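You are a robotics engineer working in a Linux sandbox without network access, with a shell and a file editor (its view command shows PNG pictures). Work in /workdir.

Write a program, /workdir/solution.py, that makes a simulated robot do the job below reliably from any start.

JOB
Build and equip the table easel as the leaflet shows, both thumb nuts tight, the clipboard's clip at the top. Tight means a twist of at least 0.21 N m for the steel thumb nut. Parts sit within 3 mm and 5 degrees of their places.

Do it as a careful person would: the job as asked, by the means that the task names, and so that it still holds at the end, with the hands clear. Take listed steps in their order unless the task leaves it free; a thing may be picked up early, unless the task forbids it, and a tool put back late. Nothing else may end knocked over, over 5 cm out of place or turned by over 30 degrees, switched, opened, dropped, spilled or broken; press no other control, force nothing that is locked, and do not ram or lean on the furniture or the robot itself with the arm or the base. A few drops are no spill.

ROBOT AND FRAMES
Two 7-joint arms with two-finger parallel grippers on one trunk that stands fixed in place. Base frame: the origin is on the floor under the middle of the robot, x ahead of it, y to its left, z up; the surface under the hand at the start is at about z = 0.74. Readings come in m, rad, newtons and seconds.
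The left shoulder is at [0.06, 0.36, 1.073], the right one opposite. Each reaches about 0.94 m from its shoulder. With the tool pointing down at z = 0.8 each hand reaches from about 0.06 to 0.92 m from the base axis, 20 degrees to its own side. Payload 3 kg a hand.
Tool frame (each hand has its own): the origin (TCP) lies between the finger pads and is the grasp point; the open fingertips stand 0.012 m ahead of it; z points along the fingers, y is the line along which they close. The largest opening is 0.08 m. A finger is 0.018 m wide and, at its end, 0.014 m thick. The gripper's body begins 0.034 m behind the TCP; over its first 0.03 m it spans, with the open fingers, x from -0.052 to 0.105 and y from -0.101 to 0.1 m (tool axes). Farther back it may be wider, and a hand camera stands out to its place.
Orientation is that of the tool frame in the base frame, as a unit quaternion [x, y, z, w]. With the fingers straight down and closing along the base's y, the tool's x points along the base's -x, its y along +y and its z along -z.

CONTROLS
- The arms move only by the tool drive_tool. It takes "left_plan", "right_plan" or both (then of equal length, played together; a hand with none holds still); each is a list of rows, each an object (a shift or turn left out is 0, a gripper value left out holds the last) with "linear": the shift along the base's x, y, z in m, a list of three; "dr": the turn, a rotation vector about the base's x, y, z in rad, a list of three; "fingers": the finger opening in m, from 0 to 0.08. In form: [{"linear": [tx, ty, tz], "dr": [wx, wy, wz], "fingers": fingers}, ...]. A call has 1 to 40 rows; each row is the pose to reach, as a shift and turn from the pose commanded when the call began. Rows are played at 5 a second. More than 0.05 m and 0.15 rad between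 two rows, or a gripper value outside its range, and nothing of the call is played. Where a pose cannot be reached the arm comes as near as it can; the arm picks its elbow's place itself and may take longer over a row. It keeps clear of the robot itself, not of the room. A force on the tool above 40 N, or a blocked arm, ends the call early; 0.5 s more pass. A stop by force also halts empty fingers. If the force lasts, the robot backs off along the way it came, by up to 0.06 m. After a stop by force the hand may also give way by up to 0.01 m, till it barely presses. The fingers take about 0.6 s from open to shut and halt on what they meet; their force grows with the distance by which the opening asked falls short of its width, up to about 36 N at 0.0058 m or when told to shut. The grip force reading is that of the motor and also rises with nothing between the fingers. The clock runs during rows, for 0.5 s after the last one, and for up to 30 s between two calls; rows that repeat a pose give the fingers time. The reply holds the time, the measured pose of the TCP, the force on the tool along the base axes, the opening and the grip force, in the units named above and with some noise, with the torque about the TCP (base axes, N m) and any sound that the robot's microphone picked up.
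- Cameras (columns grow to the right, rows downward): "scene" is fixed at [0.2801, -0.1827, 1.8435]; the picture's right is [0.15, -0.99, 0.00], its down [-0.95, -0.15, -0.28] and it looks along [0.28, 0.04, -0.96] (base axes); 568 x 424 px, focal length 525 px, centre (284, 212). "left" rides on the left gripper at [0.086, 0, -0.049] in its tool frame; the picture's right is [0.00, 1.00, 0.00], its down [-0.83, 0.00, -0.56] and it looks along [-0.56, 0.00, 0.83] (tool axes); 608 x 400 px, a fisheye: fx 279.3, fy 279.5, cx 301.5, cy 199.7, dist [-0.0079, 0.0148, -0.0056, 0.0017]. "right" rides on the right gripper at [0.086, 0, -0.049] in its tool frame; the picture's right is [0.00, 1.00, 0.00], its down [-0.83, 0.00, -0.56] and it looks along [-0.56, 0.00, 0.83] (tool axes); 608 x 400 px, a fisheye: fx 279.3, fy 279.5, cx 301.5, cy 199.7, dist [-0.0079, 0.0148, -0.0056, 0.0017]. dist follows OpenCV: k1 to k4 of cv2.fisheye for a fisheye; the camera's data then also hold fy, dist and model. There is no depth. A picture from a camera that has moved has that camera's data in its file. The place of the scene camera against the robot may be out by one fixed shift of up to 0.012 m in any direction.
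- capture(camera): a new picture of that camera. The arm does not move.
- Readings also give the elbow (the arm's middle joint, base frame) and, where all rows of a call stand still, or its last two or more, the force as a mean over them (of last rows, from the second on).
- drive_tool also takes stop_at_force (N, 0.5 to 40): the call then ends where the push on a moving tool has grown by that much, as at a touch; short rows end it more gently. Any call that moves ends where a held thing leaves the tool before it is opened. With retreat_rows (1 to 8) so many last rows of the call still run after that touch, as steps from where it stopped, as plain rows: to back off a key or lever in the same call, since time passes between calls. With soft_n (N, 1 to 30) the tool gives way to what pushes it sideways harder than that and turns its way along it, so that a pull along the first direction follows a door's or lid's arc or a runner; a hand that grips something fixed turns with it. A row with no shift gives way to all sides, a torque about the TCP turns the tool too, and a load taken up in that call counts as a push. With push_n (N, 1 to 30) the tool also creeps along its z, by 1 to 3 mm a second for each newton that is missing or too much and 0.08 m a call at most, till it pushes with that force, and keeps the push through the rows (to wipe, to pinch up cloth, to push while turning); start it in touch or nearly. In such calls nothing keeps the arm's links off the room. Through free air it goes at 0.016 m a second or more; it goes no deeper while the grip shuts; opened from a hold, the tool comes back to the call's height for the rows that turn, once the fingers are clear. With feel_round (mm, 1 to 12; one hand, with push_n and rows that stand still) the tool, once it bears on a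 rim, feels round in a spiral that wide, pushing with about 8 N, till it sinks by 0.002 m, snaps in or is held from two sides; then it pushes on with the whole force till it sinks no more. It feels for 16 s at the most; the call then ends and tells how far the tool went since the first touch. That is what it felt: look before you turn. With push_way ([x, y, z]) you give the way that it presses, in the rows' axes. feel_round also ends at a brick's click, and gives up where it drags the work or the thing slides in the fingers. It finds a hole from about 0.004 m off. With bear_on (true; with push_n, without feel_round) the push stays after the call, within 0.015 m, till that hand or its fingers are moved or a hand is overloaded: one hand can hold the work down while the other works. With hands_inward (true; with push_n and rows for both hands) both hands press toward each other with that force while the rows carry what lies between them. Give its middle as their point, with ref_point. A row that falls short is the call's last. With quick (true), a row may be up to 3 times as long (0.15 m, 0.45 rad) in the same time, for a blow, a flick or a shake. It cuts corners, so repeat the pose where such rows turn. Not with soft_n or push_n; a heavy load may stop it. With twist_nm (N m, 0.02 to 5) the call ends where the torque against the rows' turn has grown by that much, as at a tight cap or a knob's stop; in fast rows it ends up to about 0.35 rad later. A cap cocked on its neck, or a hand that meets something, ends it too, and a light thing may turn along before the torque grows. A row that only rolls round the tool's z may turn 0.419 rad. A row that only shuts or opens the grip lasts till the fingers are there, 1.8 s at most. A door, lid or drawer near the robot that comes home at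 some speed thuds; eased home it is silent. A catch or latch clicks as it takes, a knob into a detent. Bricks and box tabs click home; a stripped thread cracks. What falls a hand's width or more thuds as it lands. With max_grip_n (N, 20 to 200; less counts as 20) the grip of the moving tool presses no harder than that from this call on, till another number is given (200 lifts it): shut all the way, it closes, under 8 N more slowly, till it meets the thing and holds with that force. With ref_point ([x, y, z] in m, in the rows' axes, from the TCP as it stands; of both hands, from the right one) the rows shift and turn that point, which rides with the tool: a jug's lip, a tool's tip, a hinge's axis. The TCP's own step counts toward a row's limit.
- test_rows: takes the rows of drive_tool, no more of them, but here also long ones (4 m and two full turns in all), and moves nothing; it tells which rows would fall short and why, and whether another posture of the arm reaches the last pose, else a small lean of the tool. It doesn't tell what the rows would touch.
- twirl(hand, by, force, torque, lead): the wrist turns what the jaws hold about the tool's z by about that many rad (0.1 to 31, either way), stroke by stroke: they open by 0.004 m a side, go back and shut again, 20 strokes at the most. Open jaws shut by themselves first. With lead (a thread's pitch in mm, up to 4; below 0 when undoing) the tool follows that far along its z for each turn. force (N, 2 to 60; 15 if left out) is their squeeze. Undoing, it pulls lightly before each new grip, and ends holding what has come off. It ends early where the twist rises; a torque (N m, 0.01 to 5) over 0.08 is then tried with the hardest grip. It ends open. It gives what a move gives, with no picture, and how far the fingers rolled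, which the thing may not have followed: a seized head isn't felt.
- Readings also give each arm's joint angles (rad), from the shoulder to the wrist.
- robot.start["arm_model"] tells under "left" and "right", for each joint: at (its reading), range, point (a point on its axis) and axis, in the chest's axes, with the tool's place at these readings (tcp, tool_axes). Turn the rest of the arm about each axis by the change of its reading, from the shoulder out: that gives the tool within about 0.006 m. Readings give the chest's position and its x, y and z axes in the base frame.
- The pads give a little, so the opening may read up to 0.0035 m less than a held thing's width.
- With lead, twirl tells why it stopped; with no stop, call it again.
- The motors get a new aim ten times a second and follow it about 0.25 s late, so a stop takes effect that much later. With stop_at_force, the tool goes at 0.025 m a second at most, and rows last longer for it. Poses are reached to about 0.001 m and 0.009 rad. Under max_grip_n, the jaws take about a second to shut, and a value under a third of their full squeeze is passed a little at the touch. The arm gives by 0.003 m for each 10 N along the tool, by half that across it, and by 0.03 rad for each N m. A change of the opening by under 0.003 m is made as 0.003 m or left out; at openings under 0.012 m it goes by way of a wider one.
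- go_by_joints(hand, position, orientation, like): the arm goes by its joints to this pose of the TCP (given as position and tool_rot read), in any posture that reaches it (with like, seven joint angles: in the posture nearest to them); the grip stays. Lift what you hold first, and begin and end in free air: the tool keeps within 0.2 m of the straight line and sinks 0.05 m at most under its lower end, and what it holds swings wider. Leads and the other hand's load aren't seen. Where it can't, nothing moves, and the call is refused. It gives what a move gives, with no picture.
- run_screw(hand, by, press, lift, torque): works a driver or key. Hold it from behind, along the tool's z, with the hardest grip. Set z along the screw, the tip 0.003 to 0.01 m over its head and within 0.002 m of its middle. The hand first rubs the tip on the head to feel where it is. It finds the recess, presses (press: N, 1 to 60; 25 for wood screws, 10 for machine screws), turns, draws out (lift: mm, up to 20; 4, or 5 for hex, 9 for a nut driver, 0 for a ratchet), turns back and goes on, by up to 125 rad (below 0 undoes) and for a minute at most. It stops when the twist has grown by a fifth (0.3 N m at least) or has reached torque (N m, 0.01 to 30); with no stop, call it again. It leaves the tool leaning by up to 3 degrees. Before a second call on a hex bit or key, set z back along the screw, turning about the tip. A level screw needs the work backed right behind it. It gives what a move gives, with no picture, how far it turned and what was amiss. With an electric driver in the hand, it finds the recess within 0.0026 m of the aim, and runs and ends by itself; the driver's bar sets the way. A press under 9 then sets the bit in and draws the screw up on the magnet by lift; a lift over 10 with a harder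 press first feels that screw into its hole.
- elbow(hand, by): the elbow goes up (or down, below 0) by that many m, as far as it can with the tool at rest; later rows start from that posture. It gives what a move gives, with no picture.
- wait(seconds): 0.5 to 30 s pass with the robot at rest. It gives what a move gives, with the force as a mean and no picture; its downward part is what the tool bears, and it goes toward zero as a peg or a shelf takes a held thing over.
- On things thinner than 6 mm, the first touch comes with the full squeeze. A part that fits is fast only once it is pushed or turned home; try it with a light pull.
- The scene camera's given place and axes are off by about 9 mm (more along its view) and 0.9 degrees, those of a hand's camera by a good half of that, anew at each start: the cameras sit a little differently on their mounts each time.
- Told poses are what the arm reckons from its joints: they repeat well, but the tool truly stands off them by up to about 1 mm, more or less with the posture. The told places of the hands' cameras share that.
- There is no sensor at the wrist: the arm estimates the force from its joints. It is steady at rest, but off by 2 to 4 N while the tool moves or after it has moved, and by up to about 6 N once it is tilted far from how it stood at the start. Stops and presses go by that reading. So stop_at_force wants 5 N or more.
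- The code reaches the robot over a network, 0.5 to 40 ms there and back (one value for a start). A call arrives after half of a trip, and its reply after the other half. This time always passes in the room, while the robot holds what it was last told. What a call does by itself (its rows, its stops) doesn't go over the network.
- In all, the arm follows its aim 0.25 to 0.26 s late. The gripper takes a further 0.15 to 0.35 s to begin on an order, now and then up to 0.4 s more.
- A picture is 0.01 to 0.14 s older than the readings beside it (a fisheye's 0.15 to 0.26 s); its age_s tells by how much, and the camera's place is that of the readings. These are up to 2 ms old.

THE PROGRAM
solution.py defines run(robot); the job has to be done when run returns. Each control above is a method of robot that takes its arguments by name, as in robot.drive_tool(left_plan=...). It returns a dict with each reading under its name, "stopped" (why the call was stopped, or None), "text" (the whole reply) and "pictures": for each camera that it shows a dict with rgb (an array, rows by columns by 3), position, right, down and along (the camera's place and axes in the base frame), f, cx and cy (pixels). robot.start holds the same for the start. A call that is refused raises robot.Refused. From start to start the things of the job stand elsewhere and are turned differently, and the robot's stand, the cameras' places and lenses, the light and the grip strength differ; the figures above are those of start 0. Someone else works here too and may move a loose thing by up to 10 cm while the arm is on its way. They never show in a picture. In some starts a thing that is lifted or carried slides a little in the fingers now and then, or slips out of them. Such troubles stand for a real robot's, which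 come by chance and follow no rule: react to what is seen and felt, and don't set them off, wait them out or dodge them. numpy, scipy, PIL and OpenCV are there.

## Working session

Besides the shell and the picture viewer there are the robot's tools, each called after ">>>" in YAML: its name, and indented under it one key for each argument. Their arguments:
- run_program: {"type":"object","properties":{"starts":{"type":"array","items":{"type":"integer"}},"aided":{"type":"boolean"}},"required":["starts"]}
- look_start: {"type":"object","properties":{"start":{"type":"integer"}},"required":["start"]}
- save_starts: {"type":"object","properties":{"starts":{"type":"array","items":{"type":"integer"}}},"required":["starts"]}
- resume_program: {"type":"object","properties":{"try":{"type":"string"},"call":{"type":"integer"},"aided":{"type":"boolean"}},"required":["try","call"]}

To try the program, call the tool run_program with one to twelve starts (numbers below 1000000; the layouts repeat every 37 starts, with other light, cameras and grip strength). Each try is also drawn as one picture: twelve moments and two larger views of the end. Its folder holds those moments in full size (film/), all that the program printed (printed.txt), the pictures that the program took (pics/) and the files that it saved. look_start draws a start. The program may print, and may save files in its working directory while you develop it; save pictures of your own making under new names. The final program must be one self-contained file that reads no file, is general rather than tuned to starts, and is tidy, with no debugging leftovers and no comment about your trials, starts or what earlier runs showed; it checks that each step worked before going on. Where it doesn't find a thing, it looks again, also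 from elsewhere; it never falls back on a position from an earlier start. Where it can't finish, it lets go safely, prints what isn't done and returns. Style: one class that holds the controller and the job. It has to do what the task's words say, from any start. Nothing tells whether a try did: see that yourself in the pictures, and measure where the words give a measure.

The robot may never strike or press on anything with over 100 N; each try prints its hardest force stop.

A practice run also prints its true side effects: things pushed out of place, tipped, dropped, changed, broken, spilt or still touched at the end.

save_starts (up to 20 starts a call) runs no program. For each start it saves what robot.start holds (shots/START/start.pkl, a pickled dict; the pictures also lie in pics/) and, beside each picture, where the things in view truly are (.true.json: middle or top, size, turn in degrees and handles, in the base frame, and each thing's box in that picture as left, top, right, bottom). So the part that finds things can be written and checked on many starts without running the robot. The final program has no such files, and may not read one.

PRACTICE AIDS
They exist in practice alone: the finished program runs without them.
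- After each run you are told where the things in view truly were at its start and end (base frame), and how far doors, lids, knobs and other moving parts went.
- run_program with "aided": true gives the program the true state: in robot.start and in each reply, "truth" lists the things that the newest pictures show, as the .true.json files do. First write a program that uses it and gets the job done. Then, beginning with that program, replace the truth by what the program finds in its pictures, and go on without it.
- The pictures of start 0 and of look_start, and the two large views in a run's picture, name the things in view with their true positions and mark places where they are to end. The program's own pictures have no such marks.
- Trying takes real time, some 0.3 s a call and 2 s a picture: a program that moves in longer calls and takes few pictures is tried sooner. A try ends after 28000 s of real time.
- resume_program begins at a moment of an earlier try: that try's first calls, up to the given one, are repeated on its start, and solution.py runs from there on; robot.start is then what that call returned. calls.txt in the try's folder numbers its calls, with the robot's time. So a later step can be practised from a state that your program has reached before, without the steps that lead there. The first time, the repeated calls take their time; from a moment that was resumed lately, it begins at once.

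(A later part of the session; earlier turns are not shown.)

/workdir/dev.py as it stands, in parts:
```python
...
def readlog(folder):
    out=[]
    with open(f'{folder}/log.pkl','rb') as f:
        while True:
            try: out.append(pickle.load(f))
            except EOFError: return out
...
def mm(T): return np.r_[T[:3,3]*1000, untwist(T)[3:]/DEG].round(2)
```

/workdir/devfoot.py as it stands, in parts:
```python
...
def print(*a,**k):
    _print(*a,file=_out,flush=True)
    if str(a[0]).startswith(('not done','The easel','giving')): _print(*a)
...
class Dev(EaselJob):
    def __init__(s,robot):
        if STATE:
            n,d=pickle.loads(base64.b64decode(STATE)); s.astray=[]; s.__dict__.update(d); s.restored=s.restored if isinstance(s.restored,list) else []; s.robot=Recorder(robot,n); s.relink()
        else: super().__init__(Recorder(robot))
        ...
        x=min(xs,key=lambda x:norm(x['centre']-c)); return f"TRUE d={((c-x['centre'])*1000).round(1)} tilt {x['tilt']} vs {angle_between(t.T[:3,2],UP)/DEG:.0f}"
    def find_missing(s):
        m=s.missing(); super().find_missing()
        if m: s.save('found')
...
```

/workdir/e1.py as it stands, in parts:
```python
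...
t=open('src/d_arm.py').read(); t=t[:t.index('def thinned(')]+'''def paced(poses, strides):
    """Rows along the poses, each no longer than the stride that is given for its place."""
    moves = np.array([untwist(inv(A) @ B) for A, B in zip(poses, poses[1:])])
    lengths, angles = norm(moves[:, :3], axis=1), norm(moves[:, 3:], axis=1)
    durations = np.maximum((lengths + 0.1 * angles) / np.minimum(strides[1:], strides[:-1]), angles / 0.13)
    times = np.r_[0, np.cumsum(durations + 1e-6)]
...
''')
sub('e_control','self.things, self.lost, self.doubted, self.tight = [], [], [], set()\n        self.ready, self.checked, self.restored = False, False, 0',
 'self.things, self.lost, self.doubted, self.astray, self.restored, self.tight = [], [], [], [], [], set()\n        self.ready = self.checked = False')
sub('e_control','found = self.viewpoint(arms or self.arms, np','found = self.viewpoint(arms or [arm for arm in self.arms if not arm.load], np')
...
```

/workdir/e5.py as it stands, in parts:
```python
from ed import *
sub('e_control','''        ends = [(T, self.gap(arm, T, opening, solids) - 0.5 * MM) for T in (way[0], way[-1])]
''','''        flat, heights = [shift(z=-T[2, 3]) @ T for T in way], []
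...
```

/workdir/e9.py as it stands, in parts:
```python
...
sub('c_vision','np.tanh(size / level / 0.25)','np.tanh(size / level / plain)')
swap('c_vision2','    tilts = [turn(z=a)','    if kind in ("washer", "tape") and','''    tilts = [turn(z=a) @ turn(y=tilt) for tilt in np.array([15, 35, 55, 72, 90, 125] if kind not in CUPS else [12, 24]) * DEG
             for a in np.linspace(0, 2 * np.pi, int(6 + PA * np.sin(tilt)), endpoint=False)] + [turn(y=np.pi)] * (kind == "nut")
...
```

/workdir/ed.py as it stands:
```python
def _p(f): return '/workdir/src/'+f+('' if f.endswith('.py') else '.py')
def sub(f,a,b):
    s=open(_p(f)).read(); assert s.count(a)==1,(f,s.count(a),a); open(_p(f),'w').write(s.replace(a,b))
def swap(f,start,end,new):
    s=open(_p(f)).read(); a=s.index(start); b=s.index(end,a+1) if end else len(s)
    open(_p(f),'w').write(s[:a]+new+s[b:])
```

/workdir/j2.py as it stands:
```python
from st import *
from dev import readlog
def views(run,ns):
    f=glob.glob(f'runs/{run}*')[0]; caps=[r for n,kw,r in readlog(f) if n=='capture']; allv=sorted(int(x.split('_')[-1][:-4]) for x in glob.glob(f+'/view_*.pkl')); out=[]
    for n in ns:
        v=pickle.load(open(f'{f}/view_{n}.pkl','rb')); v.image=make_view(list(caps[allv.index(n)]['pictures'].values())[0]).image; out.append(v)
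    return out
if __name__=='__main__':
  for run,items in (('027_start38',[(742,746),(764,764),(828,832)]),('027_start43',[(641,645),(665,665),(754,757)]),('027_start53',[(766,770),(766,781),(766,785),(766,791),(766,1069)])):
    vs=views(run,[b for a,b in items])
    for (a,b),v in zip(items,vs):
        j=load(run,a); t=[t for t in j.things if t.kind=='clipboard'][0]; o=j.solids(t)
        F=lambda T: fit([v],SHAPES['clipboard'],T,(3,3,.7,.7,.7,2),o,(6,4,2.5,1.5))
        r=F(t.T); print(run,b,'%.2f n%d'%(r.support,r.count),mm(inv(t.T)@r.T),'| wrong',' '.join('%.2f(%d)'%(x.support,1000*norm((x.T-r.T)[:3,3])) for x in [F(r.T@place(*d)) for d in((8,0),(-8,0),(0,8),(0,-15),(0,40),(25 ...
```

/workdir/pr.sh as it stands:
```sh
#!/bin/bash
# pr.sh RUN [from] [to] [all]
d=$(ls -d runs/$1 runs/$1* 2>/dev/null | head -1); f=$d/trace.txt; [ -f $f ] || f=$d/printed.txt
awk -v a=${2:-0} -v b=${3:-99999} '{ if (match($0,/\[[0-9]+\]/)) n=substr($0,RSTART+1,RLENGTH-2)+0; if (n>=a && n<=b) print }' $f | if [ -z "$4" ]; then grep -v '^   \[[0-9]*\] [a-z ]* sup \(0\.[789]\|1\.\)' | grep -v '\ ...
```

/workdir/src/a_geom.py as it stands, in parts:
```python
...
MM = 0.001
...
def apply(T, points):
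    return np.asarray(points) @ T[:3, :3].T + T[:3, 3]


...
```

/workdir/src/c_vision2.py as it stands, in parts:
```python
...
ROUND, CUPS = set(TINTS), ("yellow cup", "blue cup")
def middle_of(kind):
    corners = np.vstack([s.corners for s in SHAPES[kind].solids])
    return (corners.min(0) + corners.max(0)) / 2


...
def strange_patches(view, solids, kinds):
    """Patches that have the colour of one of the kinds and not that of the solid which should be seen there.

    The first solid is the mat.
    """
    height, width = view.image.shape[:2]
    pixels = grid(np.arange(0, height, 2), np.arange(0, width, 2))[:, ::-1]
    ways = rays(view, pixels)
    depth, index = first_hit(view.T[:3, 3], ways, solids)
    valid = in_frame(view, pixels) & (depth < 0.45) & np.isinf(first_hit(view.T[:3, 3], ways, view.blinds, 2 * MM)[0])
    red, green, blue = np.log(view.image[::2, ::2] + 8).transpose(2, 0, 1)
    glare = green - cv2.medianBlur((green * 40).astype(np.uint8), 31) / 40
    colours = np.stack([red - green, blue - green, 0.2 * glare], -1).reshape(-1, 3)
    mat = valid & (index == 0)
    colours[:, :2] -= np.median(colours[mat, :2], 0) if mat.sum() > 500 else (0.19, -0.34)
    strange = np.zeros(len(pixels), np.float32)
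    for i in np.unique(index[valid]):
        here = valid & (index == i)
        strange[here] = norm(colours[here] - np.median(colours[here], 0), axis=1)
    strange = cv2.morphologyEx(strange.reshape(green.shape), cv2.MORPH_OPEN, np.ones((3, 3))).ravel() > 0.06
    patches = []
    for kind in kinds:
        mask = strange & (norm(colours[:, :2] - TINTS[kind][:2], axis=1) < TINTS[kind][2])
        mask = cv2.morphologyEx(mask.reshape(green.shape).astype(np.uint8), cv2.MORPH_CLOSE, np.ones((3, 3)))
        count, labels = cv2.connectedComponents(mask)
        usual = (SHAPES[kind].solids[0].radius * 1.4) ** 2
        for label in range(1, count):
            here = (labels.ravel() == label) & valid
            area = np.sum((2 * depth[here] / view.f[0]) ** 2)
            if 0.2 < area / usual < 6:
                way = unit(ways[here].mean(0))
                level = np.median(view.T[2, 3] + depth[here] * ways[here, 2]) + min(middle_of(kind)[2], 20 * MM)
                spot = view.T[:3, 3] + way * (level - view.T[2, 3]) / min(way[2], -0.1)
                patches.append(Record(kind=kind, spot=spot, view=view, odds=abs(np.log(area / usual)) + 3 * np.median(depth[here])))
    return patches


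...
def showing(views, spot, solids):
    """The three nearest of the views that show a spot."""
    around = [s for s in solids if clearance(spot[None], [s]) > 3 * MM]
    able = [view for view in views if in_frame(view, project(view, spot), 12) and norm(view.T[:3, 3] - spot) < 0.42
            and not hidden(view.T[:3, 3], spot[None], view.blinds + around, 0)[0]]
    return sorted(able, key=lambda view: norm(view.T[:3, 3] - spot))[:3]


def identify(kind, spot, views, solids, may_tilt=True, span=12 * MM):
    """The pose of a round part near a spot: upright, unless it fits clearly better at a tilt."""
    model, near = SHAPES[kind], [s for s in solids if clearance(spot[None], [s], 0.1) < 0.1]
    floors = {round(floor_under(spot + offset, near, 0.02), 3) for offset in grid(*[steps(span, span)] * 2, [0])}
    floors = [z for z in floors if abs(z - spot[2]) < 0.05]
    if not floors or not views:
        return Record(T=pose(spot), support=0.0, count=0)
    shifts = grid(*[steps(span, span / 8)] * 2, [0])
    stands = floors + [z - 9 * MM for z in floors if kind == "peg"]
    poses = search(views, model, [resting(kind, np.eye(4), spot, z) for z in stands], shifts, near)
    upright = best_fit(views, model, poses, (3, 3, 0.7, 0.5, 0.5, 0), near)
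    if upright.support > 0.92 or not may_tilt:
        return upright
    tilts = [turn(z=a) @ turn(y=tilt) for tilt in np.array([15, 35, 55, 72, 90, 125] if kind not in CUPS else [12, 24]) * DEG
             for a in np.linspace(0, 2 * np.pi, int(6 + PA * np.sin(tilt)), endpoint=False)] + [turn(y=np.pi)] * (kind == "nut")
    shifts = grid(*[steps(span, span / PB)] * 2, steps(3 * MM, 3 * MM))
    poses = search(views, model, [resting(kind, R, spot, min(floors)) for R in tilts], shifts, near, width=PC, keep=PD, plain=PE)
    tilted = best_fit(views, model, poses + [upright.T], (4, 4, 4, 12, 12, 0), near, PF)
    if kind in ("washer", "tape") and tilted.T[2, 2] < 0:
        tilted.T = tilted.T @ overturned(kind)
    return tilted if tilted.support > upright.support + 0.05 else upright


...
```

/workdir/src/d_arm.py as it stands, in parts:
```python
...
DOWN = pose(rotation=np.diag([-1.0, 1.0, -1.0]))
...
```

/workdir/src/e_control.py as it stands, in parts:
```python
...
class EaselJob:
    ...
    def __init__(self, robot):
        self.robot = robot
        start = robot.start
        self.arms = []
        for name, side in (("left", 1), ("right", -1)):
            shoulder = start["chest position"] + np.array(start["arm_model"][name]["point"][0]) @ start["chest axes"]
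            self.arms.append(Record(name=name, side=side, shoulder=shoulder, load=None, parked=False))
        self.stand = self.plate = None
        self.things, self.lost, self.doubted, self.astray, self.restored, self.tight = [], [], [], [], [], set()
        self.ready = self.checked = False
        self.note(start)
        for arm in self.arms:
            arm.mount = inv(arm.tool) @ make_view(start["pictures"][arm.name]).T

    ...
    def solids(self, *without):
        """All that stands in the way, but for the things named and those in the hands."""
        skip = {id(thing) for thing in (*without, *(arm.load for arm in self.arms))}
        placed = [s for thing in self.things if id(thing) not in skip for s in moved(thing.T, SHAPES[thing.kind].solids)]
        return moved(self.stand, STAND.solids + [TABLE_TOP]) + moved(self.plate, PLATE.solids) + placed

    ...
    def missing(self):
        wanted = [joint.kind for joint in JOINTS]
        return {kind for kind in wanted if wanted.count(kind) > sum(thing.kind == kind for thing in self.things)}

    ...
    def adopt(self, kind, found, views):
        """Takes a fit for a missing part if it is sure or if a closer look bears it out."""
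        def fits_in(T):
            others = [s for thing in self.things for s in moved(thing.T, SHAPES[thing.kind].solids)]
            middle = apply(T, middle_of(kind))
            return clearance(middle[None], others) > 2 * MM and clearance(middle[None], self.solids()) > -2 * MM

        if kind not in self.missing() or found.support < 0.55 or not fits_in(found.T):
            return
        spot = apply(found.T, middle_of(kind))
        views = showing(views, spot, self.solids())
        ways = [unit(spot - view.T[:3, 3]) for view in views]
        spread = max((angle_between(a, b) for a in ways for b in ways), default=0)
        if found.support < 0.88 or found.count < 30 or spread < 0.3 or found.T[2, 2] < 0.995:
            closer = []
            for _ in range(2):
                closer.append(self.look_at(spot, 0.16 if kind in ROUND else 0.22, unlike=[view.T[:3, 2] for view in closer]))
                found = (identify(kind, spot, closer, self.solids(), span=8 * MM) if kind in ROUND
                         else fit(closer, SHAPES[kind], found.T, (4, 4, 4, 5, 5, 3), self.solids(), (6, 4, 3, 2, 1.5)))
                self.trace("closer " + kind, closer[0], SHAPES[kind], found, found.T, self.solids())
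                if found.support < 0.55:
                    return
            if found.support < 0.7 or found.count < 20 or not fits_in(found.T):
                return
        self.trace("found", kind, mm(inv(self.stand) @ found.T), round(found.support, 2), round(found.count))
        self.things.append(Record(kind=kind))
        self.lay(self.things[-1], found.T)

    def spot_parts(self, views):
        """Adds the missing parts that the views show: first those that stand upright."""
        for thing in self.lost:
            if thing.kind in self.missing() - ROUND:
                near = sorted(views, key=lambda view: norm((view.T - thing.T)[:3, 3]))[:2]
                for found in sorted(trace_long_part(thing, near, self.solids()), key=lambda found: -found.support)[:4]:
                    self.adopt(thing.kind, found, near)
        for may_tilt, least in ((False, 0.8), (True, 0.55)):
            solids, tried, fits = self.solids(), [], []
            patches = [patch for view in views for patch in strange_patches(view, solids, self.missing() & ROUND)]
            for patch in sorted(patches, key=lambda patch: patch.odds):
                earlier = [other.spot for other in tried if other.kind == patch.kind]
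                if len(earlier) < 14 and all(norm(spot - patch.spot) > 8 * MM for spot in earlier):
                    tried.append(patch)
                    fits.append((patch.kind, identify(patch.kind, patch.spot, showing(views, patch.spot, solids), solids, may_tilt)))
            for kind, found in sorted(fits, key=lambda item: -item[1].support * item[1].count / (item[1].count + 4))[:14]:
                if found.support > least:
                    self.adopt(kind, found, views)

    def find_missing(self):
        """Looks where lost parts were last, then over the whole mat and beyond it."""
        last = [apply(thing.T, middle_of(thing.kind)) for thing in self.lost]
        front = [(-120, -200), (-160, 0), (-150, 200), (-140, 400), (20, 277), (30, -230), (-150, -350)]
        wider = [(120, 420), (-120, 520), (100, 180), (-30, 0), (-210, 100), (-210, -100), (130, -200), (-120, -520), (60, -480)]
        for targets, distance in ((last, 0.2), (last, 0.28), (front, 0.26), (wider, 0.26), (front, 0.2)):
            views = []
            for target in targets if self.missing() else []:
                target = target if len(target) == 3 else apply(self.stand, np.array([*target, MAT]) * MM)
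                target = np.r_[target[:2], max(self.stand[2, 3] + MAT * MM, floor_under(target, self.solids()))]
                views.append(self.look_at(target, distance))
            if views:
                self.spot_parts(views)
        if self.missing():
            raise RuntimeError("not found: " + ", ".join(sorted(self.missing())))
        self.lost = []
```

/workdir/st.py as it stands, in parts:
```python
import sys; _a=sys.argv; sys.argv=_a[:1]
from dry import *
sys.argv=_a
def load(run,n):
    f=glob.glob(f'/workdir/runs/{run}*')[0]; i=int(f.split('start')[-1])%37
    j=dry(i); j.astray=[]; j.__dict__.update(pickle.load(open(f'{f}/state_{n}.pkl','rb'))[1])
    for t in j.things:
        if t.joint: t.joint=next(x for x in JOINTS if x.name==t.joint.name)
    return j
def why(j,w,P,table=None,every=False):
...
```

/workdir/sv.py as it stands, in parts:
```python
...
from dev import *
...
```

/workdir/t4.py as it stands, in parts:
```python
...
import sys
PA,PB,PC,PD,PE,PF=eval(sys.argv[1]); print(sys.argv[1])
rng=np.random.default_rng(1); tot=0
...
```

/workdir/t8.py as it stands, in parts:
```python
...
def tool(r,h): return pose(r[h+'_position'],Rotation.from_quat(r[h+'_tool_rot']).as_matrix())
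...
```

```bash
cd /workdir && sed -i 's/^PA,PB,PC,PD,PE,PF=eval(sys.argv\[1\]);/import fake as _x; sys.modules["fake"].__dict__.update(zip("PA PB PC PD PE PF".split(),eval(sys.argv[1])));/' t4.py
export OMP_NUM_THREADS=1
(python t4.py "12,4,2,5,0.1,(4,3,2,1.5)" | grep "52\|^[0-9][0-9]$\|,"; python t4.py "24,6,1.5,12,0.1,(3,2,2,1.5)" | grep "52\|^[0-9][0-9]$\|," ) > v/a.txt & (python t4.py "24,8,1.5,12,0.25,(3,2,2,1.5)" | grep "52\|^[0-9][0-9]$\|,") > v/b.txt; wait; cat v/a.txt v/b.txt
```

```text
12,4,2,5,0.1,(4,3,2,1.5)
028_start52 nut -1:0.50 +2:0.75 +3:0.83 -1:0.50 -2:0.38 +3:0.81 -1:0.53 +2:0.86 +3:0.85 -1:0.41 +2:0.85 -3:0.39 -1:0.47 +2:0.89 0.6s
40
24,6,1.5,12,0.1,(3,2,2,1.5)
028_start52 nut +1:0.81 +2:0.75 +3:0.83 +1:0.74 +2:0.62 +3:0.82 -1:0.76 +2:0.87 +3:0.84 -1:0.58 +2:0.84 +3:0.78 +1:0.79 +2:0.89 1.6s
44
24,8,1.5,12,0.25,(3,2,2,1.5)
028_start52 nut +1:0.79 +2:0.76 +3:0.83 -1:0.48 +2:0.68 +3:0.81 -1:0.48 +2:0.87 +3:0.85 -1:0.58 +2:0.84 +3:0.78 +1:0.78 +2:0.89 2.7s
45
```

```bash
cd /workdir && python - <<'E'
from ed import *
sub('c_vision2','PA * np.sin','24 * np.sin'); sub('c_vision2','span / PB','span / 6'); sub('c_vision2','near, width=PC, keep=PD, plain=PE)','near, keep=12, plain=0.12)'); sub('c_vision2','near, PF)','near, (3, 2, 2, 1.5))')
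E
cat > t.py <<'E'
from j2 import *
for run,N,rng in (('028_start90',129,[(14,32),(51,68)]),('028_start52',359,[(14,29),(66,90)])):
  for a,b in rng:
    j=load(run,N); nut=[t for t in j.things if t.kind=='nut'][-1]; c=apply(nut.T,middle_of('nut')); j.things=[t for t in j.things if t is not nut]; j.lost=[]
    ns=sorted(n for n in (int(x.split('_')[-1][:-4]) for x in glob.glob(f'runs/{run}/view_*.pkl')) if a<=n<=b); vs=views(run,ns); print(run,ns)
    ps=sorted([p for v in vs for p in strange_patches(v,j.solids(),['nut'])],key=lambda p:p.odds)
    print(len(ps),[(i,int(1000*norm(p.spot-c))) for i,p in enumerate(ps) if norm(p.spot-c)<0.025])
    print([tuple((apply(inv(j.stand),p.spot)*1000).round().astype(int).tolist()) for p in ps[:16]])
    j.adopt=lambda kind,found,views: print('   adopt',kind,round(found.support,2),round(found.count),int(1000*norm(apply(found.T,middle_of(kind))-c)))
    t0=time.time(); j.spot_parts(vs); print(round(time.time()-t0))
E
python t.py
```

```text
028_start90 [14, 16, 18, 20, 23, 25, 28, 30, 32]
92 [(0, 14), (26, 5), (38, 6), (43, 7), (61, 7)]
[(-216, -68, -17), (-114, 55, -3), (75, -272, 7), (-1, -200, -3), (-213, 347, -16), (-85, 346, 14), (-214, -173, -17), (-39, 124, -3), (-58, -199, -1), (-173, 407, -8), (-257, -416, -35), (-214, 213, -17), (-86, 324, 14), (204, -169, 81), (-7, -328, 7), (172, -23, 23)]
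   adopt nut 0.82 9 470
   adopt nut 0.84 133 1
   adopt nut 0.93 13 468
   adopt nut 0.65 41 429
   adopt nut 0.64 28 405
   adopt nut 0.72 13 253
   adopt nut 0.8 4 201
23
028_start90 [51, 53, 55, 57, 59, 61, 64, 66, 68]
83 [(20, 4), (41, 3)]
[(-73, 210, 14), (-120, 93, -3), (-118, 96, -3), (173, 10, 27), (113, 535, -17), (-65, -491, -17), (154, 462, -17), (168, 112, 18), (171, 37, 33), (-73, 348, 2), (32, -399, 7), (191, -131, 31), (-53, -210, -2), (-120, -12, -1), (208, 464, -17), (-46, 277, -8)]
   adopt nut 1.0 9 426
   adopt nut 1.0 8 409
   adopt nut 0.62 62 413
   adopt nut 0.66 19 292
   adopt nut 1.0 4 429
25
028_start52 [15, 17, 19, 21, 23, 25, 27, 29]
66 [(8, 6), (18, 4), (32, 8), (35, 3)]
[(-114, 56, -8), (200, -167, 52), (87, -272, 7), (-181, 348, 12), (-73, -206, 0), (213, -28, 91), (-152, 365, 38), (-3, -200, -5), (-220, -92, -17), (94, -360, 26), (-88, 183, 14), (-85, 349, 14), (25, -206, -3), (-150, 334, 33), (184, -231, -15), (187, -173, 18)]
   adopt nut 0.77 161 1
   adopt nut 0.73 51 418
   adopt nut 0.71 37 367
   adopt nut 1.0 6 246
   adopt nut 0.62 75 280
   adopt nut 0.61 84 187
   adopt nut 0.68 13 201
   adopt nut 0.56 45 458
   adopt nut 1.0 1 475
29
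028_start52 [69, 71, 73, 75, 77, 79, 82, 84, 86, 88, 90]
98 [(30, 3), (36, 10)]
[(-154, 344, 4), (-212, 35, -17), (-175, 373, 1), (-176, 352, 4), (-96, 338, 14), (-257, -659, -36), (170, -214, -14), (209, -199, 86), (-216, 324, -17), (-8, -440, 7), (44, -210, -4), (209, -105, 87), (57, 131, -6), (-79, 347, 14), (215, 22, 86), (-173, 351, -3)]
   adopt nut 0.8 8 452
   adopt nut 1.0 9 453
   adopt nut 0.76 22 422
   adopt nut 1.0 6 473
   adopt nut 0.61 47 450
   adopt nut 0.81 2 453
20
```

```bash
cd /workdir && cat > e9.py <<'E'
from ed import *
sub('c_vision2','''    The first solid is the mat.
    """''','''    The first solid is the mat.  The lower a patch's odds, the likelier it is a part: one of the right size, near, on a broad floor.
    """''')
sub('c_vision2','''                patches.append(Record(kind=kind, spot=spot, view=view, odds=abs(np.log(area / usual)) + 3 * np.median(depth[here])))''',
'''                odds = abs(np.log(area / usual)) + 3 * np.median(depth[here]) + 1 - np.mean(broad[index[here]])
                patches.append(Record(kind=kind, spot=spot, odds=odds))''')
sub('c_vision2','''    patches = []
    for kind in kinds:''','''    broad = np.array([s.radius > 0.19 and np.ptp(s.corners[:, 2]) < 0.05 for s in solids])
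    patches = []
    for kind in kinds:''')
swap('e_control','        for may_tilt, least in','    def find_missing(','''        for may_tilt, least in ((False, 0.8), (True, 0.55)):
            solids, tried, fits = self.solids(), [], []
            patches = [patch for view in views for patch in strange_patches(view, solids, self.missing() & ROUND)]

            def close(patch, others, reach=15 * MM):
                return sum(other.kind == patch.kind and norm(other.spot - patch.spot) < reach for other in others)

            for patch in sorted(patches, key=lambda patch: patch.odds - 0.2 * close(patch, patches) + 0.5 * close(patch, self.searched)):
                if close(patch, tried, np.inf) < 14 and not close(patch, tried, 8 * MM):
                    tried.append(patch)
                    fits.append((patch.kind, identify(patch.kind, patch.spot, showing(views, patch.spot, solids), solids, may_tilt)))
            self.searched += tried * may_tilt
            for kind, found in sorted(fits, key=lambda item: -item[1].support * item[1].count / (item[1].count + 4))[:14]:
                if found.support > least and found.count > 12:
                    self.adopt(kind, found, views)

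''')
sub('e_control','''        self.lost = []''','''        self.lost, self.searched = [], []''')
sub('e_control','''        self.things, self.lost, self.doubted, self.astray, self.restored, self.tight = [], [], [], [], [], set()''',
'''        self.things, self.lost, self.doubted, self.tight = [], [], [], set()
        self.searched, self.astray, self.restored = [], [], []''')
sub('e_control','if found.support < 0.7 or found.count < 20 or','if found.support < (0.64 if found.count > 80 else 0.7) or found.count < 20 or')
E
python e9.py; sed -i 's/s.astray=\[\]; s.__dict__/s.astray=[]; s.searched=[]; s.__dict__/' devfoot.py
cat > t.py <<'E'
from j2 import *
for run,N,rng in (('028_start90',129,[(14,32),(51,68)]),('028_start52',359,[(14,29),(66,90)])):
  for a,b in rng:
    j=load(run,N); nut=[t for t in j.things if t.kind=='nut'][-1]; c=apply(nut.T,middle_of('nut')); j.things=[t for t in j.things if t is not nut]; j.lost=[]
    ns=sorted(n for n in (int(x.split('_')[-1][:-4]) for x in glob.glob(f'runs/{run}/view_*.pkl')) if a<=n<=b); vs=views(run,ns); print(run,ns)
    P=[p for v in vs for p in strange_patches(v,j.solids(),['nut'])]
    ps=sorted(P,key=lambda p:p.odds-0.2*sum(norm(q.spot-p.spot)<0.015 for q in P))
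    print(len(ps),[(i,int(1000*norm(p.spot-c))) for i,p in enumerate(ps) if norm(p.spot-c)<0.025])
    print([tuple((apply(inv(j.stand),p.spot)*1000).round().astype(int).tolist()) for p in ps[:16]])
E
python t.py
```

```text
028_start90 [14, 16, 18, 20, 23, 25, 28, 30, 32]
92 [(0, 14), (1, 5), (4, 6), (12, 7), (14, 7)]
[(-216, -68, -17), (-222, -59, -17), (-114, 55, -3), (-1, -200, -3), (-221, -60, -17), (-213, 347, -16), (-214, -173, -17), (-114, -111, -4), (-39, 124, -3), (-58, -199, -1), (-257, -416, -35), (-214, 213, -17), (-224, -49, -17), (-114, -104, -1), (-223, -61, -17), (166, 253, -17)]
028_start90 [51, 53, 55, 57, 59, 61, 64, 66, 68]
83 [(5, 4), (21, 3)]
[(-120, 93, -3), (-118, 96, -3), (113, 535, -17), (-65, -491, -17), (154, 462, -17), (-223, -52, -17), (-53, -210, -2), (-120, -12, -1), (208, 464, -17), (348, 465, -17), (41, -198, -8), (-46, 277, -8), (-251, -13, -17), (-231, 331, -17), (-214, 210, -17), (-257, 209, -32)]
028_start52 [15, 17, 19, 21, 23, 25, 27, 29]
66 [(0, 6), (2, 4), (5, 8), (7, 3)]
[(-220, -92, -17), (-114, 56, -8), (-228, -93, -17), (-73, -206, 0), (-3, -200, -5), (-229, -101, -17), (25, -206, -3), (-227, -94, -17), (-114, -99, -7), (-181, 348, 12), (-95, -206, 0), (131, 467, -17), (-20, 123, -8), (200, -167, 52), (-237, -292, -17), (87, -272, 7)]
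028_start52 [69, 71, 73, 75, 77, 79, 82, 84, 86, 88, 90]
98 [(5, 3), (9, 10)]
[(-212, 35, -17), (-257, -659, -36), (-216, 324, -17), (44, -210, -4), (57, 131, -6), (-224, -93, -17), (-217, 257, -17), (-58, -491, -17), (-217, 146, -17), (-221, -85, -17), (-213, 697, -17), (13, 127, -3), (-176, 352, 4), (-154, 344, 4), (-237, 685, -17), (-115, 11, -6)]
```

```bash
cd /workdir && ./pr.sh 028_start52 360 406 all | grep -v "chest\|^stopped\|^the right\|drive_tool" | cut -c1-110; python sv.py 028_start52 362 369 371 373 s=1.2
```

```text
 [361] cheek sup 0.84 n 178 d [ 0.98 -0.91 -0.28 0.02 -0.2 -0.1 ] 
 [366] load sup 0.84 n 141 d [-1.08 -0.07 -0.21 0.07 -0.37 0.1 ] 
 [369] easel sup 0.99 n 323 d [-1.92 0.06 0.12 0. 0.02 -0.02] 
 [369] load sup 0.87 n 145 d [-0.46 -0.03 -0.07 0.08 0.01 0.08] 
 [369] error [ 1.85 0.29 2.65 0.09 -0.31 -0.09]
 [371] easel sup 1.00 n 319 d [ 0.17 0.11 0.15 0. -0.11 -0. ] 
 [371] load sup 0.78 n 132 d [-0.68 -0.03 -0.15 -0.07 0.21 -0.05] 
 [371] error [-0.6 -0.07 0.27 -0.1 -0.06 -0.04]
 [373] easel sup 1.00 n 321 d [ 0.2 0.13 0.1 -0.05 -0.02 -0. ] 
 [373] load sup 0.75 n 125 d [-0.34 -0.02 -0.02 0.01 0.1 -0.02] 
 [373] error [ 0.05 0.1 0.03 -0.04 -0.14 -0.02]
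 [374] after [ 0.45 -0.17 10.71 -0.16 -0.26 -0.14] [-1.2 1.9 2.2]
 [375] after [-0.25 -0.02 9.81 -0.16 -0.26 0.09] [-0.4 3. 2.5]
 [376] felt [-4.86 -1.07 3.76 0.53 -1.52 0.09] the right tool went since the first touch: [-0.0062, -0.0017, -
 [377] easel sup 0.99 n 268 d [-0.65 -0.76 0.08 -0.03 0.09 0.06] 
 [377] load sup 0.72 n 121 d [ 1.05 -0.33 -1.38 0.33 -0.56 0.5 ] 
 [377] seated [-3.66 0.44 5.24 0.91 -1.05 -0.46]
 [379] easel sup 0.99 n 301 d [-0.34 -0.34 -0.11 -0.01 0.05 -0.02] 
 [379] load sup 0.73 n 122 d [ 0.07 0.06 0.01 0.02 0.01 -0.07] 
 [379] error [-3.15 0.16 2.39 0.12 0.16 0.07]
 [381] easel sup 1.00 n 321 d [ 0.28 -0.04 -0.28 0.05 -0.03 -0. ] 
 [381] load sup 0.75 n 126 d [ 0.06 0.11 -0.03 -0.07 0.01 -0.16] 
 [381] error [-0.14 -0.01 -0.01 -0.46 -0.05 0.23]
 [382] after [-0.24 0.75 11.21 -0.11 0.06 0.01] [-2. 1.9 0.4]
 [383] after [-0.73 0.89 10.46 0.12 -0.16 -0.11] [-2.9 1. 0.6]
 [384] felt [-1.15 1.21 1.44 0.35 0.18 -0.11] ight tool went since the first touch: [0.0001, 0.0001, -0.0088]
 [385] easel sup 1.00 n 270 d [ 0.33 0.15 0.43 -0.09 -0.03 -0.05] 
 [385] load sup 0.73 n 121 d [ 1.34 0.12 0.14 -0.3 0.31 -0.11] 
 [385] seated [ 0.09 0.64 0.93 0.13 -0.1 0.05]
 [388] easel sup 1.00 n 334 d [-0.05 0.1 -0.35 0.1 0.12 -0.01] 
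 [388] cheek sup 0.94 n 201 d [-0.02 0.24 -0.03 0.07 -0.12 0.22] 
 [388] sits [-0.02 0.24 -0.03 0.07 -0.12 0.22]
== [388] t=929 cpu=217 left cheek TRUE d=[ 0.7 1. -0.9] tilt 0 vs 0
 [390] cheek sup 0.89 n 189 d [ 1.25 -1.07 -0.35 0.05 -0.36 0.01] 
 [395] load sup 0.76 n 127 d [-1.66 -0.2 -0.25 0.13 -0.82 0.24] 
 [397] easel sup 0.93 n 445 d [ 0.15 0.12 0.14 -0.07 -0.21 0.02] 
 [397] load sup 0.86 n 142 d [ 1.78 -0.13 -0.6 -0. -0.22 0.18] 
 [397] error [ 1.9 -0.48 3.2 -0.14 0.24 -0.4 ]
 [399] easel sup 0.94 n 424 d [-0.16 -0.14 -0.12 0.01 0. -0.04] 
 [399] load sup 0.90 n 150 d [ 0.05 -0.02 0.01 0.01 -0. 0.01] 
 [399] error [-0.26 0.21 0.33 -0.15 0.23 0.09]
 [400] after [-0.06 0.75 8.52 -0.04 0.12 -0.03] [-0.6 3. 1. ]
 [401] after [-0.15 0.56 8.18 0.19 -0.11 -0.02] [-1.2 2.9 0.5]
 [402] felt [-1.22 0.46 0.57 0.42 0.92 0.09] 222]
 [403] easel sup 0.89 n 335 d [-0.13 -0.13 0.39 0.19 0.04 0.13] 
 [403] load sup 0.87 n 144 d [-0.09 -0.04 -0.11 -0.1 -0.11 0.13] 
 [403] seated [-1.44 0.56 0.54 0.12 0.99 -0.17]
 [406] easel sup 0.92 n 470 d [ 0.16 0.28 -0.45 -0.12 -0.03 0.03] 
 [406] cheek sup 0.91 n 193 d [-0.46 0.01 -0.3 0.06 -0.13 0.21] 
 [406] sits [-0.46 0.01 -0.3 0.06 -0.13 0.21]
== [406] t=965 cpu=222 right cheek TRUE d=[ 0.7 1.1 -0.9] tilt 0 vs 0
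 [406] way 7 [-30. -10. 0. 0. 0. 0.]
 [406] handle right [-55. -70. 30.3 -0. -0. -0. ] 0.045Traceback (most recent call last):
  File "/workdir/sv.py", line 7, in <module>
    v=pickle.load(open(f'{f}/view_{n}.pkl','rb')); v.image=make_view(list(caps[allv.index(n)]['pictures'].values())[0]).image
                  ~~~~^^^^^^^^^^^^^^^^^^^^^^^^^^
FileNotFoundError: [Errno 2] No such file or directory: 'runs/028_start52/view_362.pkl'
```

```bash
cd /workdir && python sv.py 028_start52 366 373 395 399 s=1.3; python - <<'E'
from dev import *
f='runs/028_start52'; L=readlog(f)
off=min([int(x.split('_')[-1][:-4]) for x in glob.glob(f+'/view_*.pkl')])-[i for i,(n,kw,r) in enumerate(L) if n=='capture'][0]
for n in (361,366,369,371,373,377,381,385,388,390,395,397,399,403,406):
    r=L[n-off][2]; v=pickle.load(open(f'{f}/view_{n}.pkl','rb'))
    c=min([t for t in r['truth'] if 'cheek' in t['name']],key=lambda t:norm(t['centre']-v.tool[:3,3]))
    print(n,c['centre'],c['yaw'],c['tilt'],(apply(inv(v.tool),c['centre'])*1000).round(1),mm(v.tool@DOWN))
E
```

```text
361 [0.64, -0.535, 0.802] -180.0 0 [ 3.1  2.  52.1] [ 642.   -532.2   854.1     0.25   -0.25   90.16]
366 [0.64, -0.535, 0.819] 180.0 0 [ 0.5  0.8 17.2] [ 640.8  -534.4   836.2    -0.25    0.13   89.68]
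369 [0.739, -0.107, 0.819] -90.0 1 [ 0.5  0.6 17.6] [ 738.3  -106.4   836.6     1.08   -0.   -180.  ]
371 [0.737, -0.107, 0.817] -90.0 0 [ 0.1  0.5 17.2] [ 736.8  -106.5   834.2     0.54   -0.18 -180.  ]
373 [0.738, -0.107, 0.817] -90.0 0 [-0.   0.8 17. ] [ 737.9  -106.2   834.      0.54   -0.18 -180.  ]
377 [0.733, -0.108, 0.806] -90.0 2 [ 0.8  0.2 17. ] [ 731.7  -107.9   823.      2.7     0.72 -179.86]
381 [0.737, -0.108, 0.815] -89.0 1 [ 0.8  0.6 17.2] [ 736.   -107.2   832.2     1.08   -1.26 -179.42]
385 [0.735, -0.108, 0.802] -90.0 0 [-0.3  1.2 16.6] [ 735.2  -106.8   818.6     0.72   -0.   -179.77]
388 [0.735, -0.108, 0.802] -90.0 0 [-0.5  1.5 51.1] [ 735.2  -106.5   853.1     0.54   -0.   -179.77]
390 [0.57, -0.535, 0.802] -180.0 0 [ 2.3  1.7 52.3] [ 571.6  -532.5   854.3    -0.25    0.13   90.  ]
395 [0.57, -0.534, 0.82] 180.0 0 [ 0.4  1.  16. ] [ 571.   -533.5   836.     -0.25    0.13   90.  ]
397 [0.737, -0.248, 0.819] -90.0 1 [-0.5  0.3 17.1] [ 737.3  -247.6   836.1     1.26   -0.54 -179.99]
399 [0.735, -0.248, 0.816] -90.0 1 [-0.1  0.9 17.1] [ 734.9  -247.    833.1     1.26   -0.54 -179.54]
403 [0.735, -0.248, 0.802] -90.0 0 [ 0.4  0.8 16.2] [ 734.6  -247.3   818.2     0.18    0.36 -179.54]
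406 [0.735, -0.248, 0.802] -90.0 0 [ 0.4  1.3 50.4] [ 734.5  -246.9   852.4     0.18    0.36 -179.54]
```

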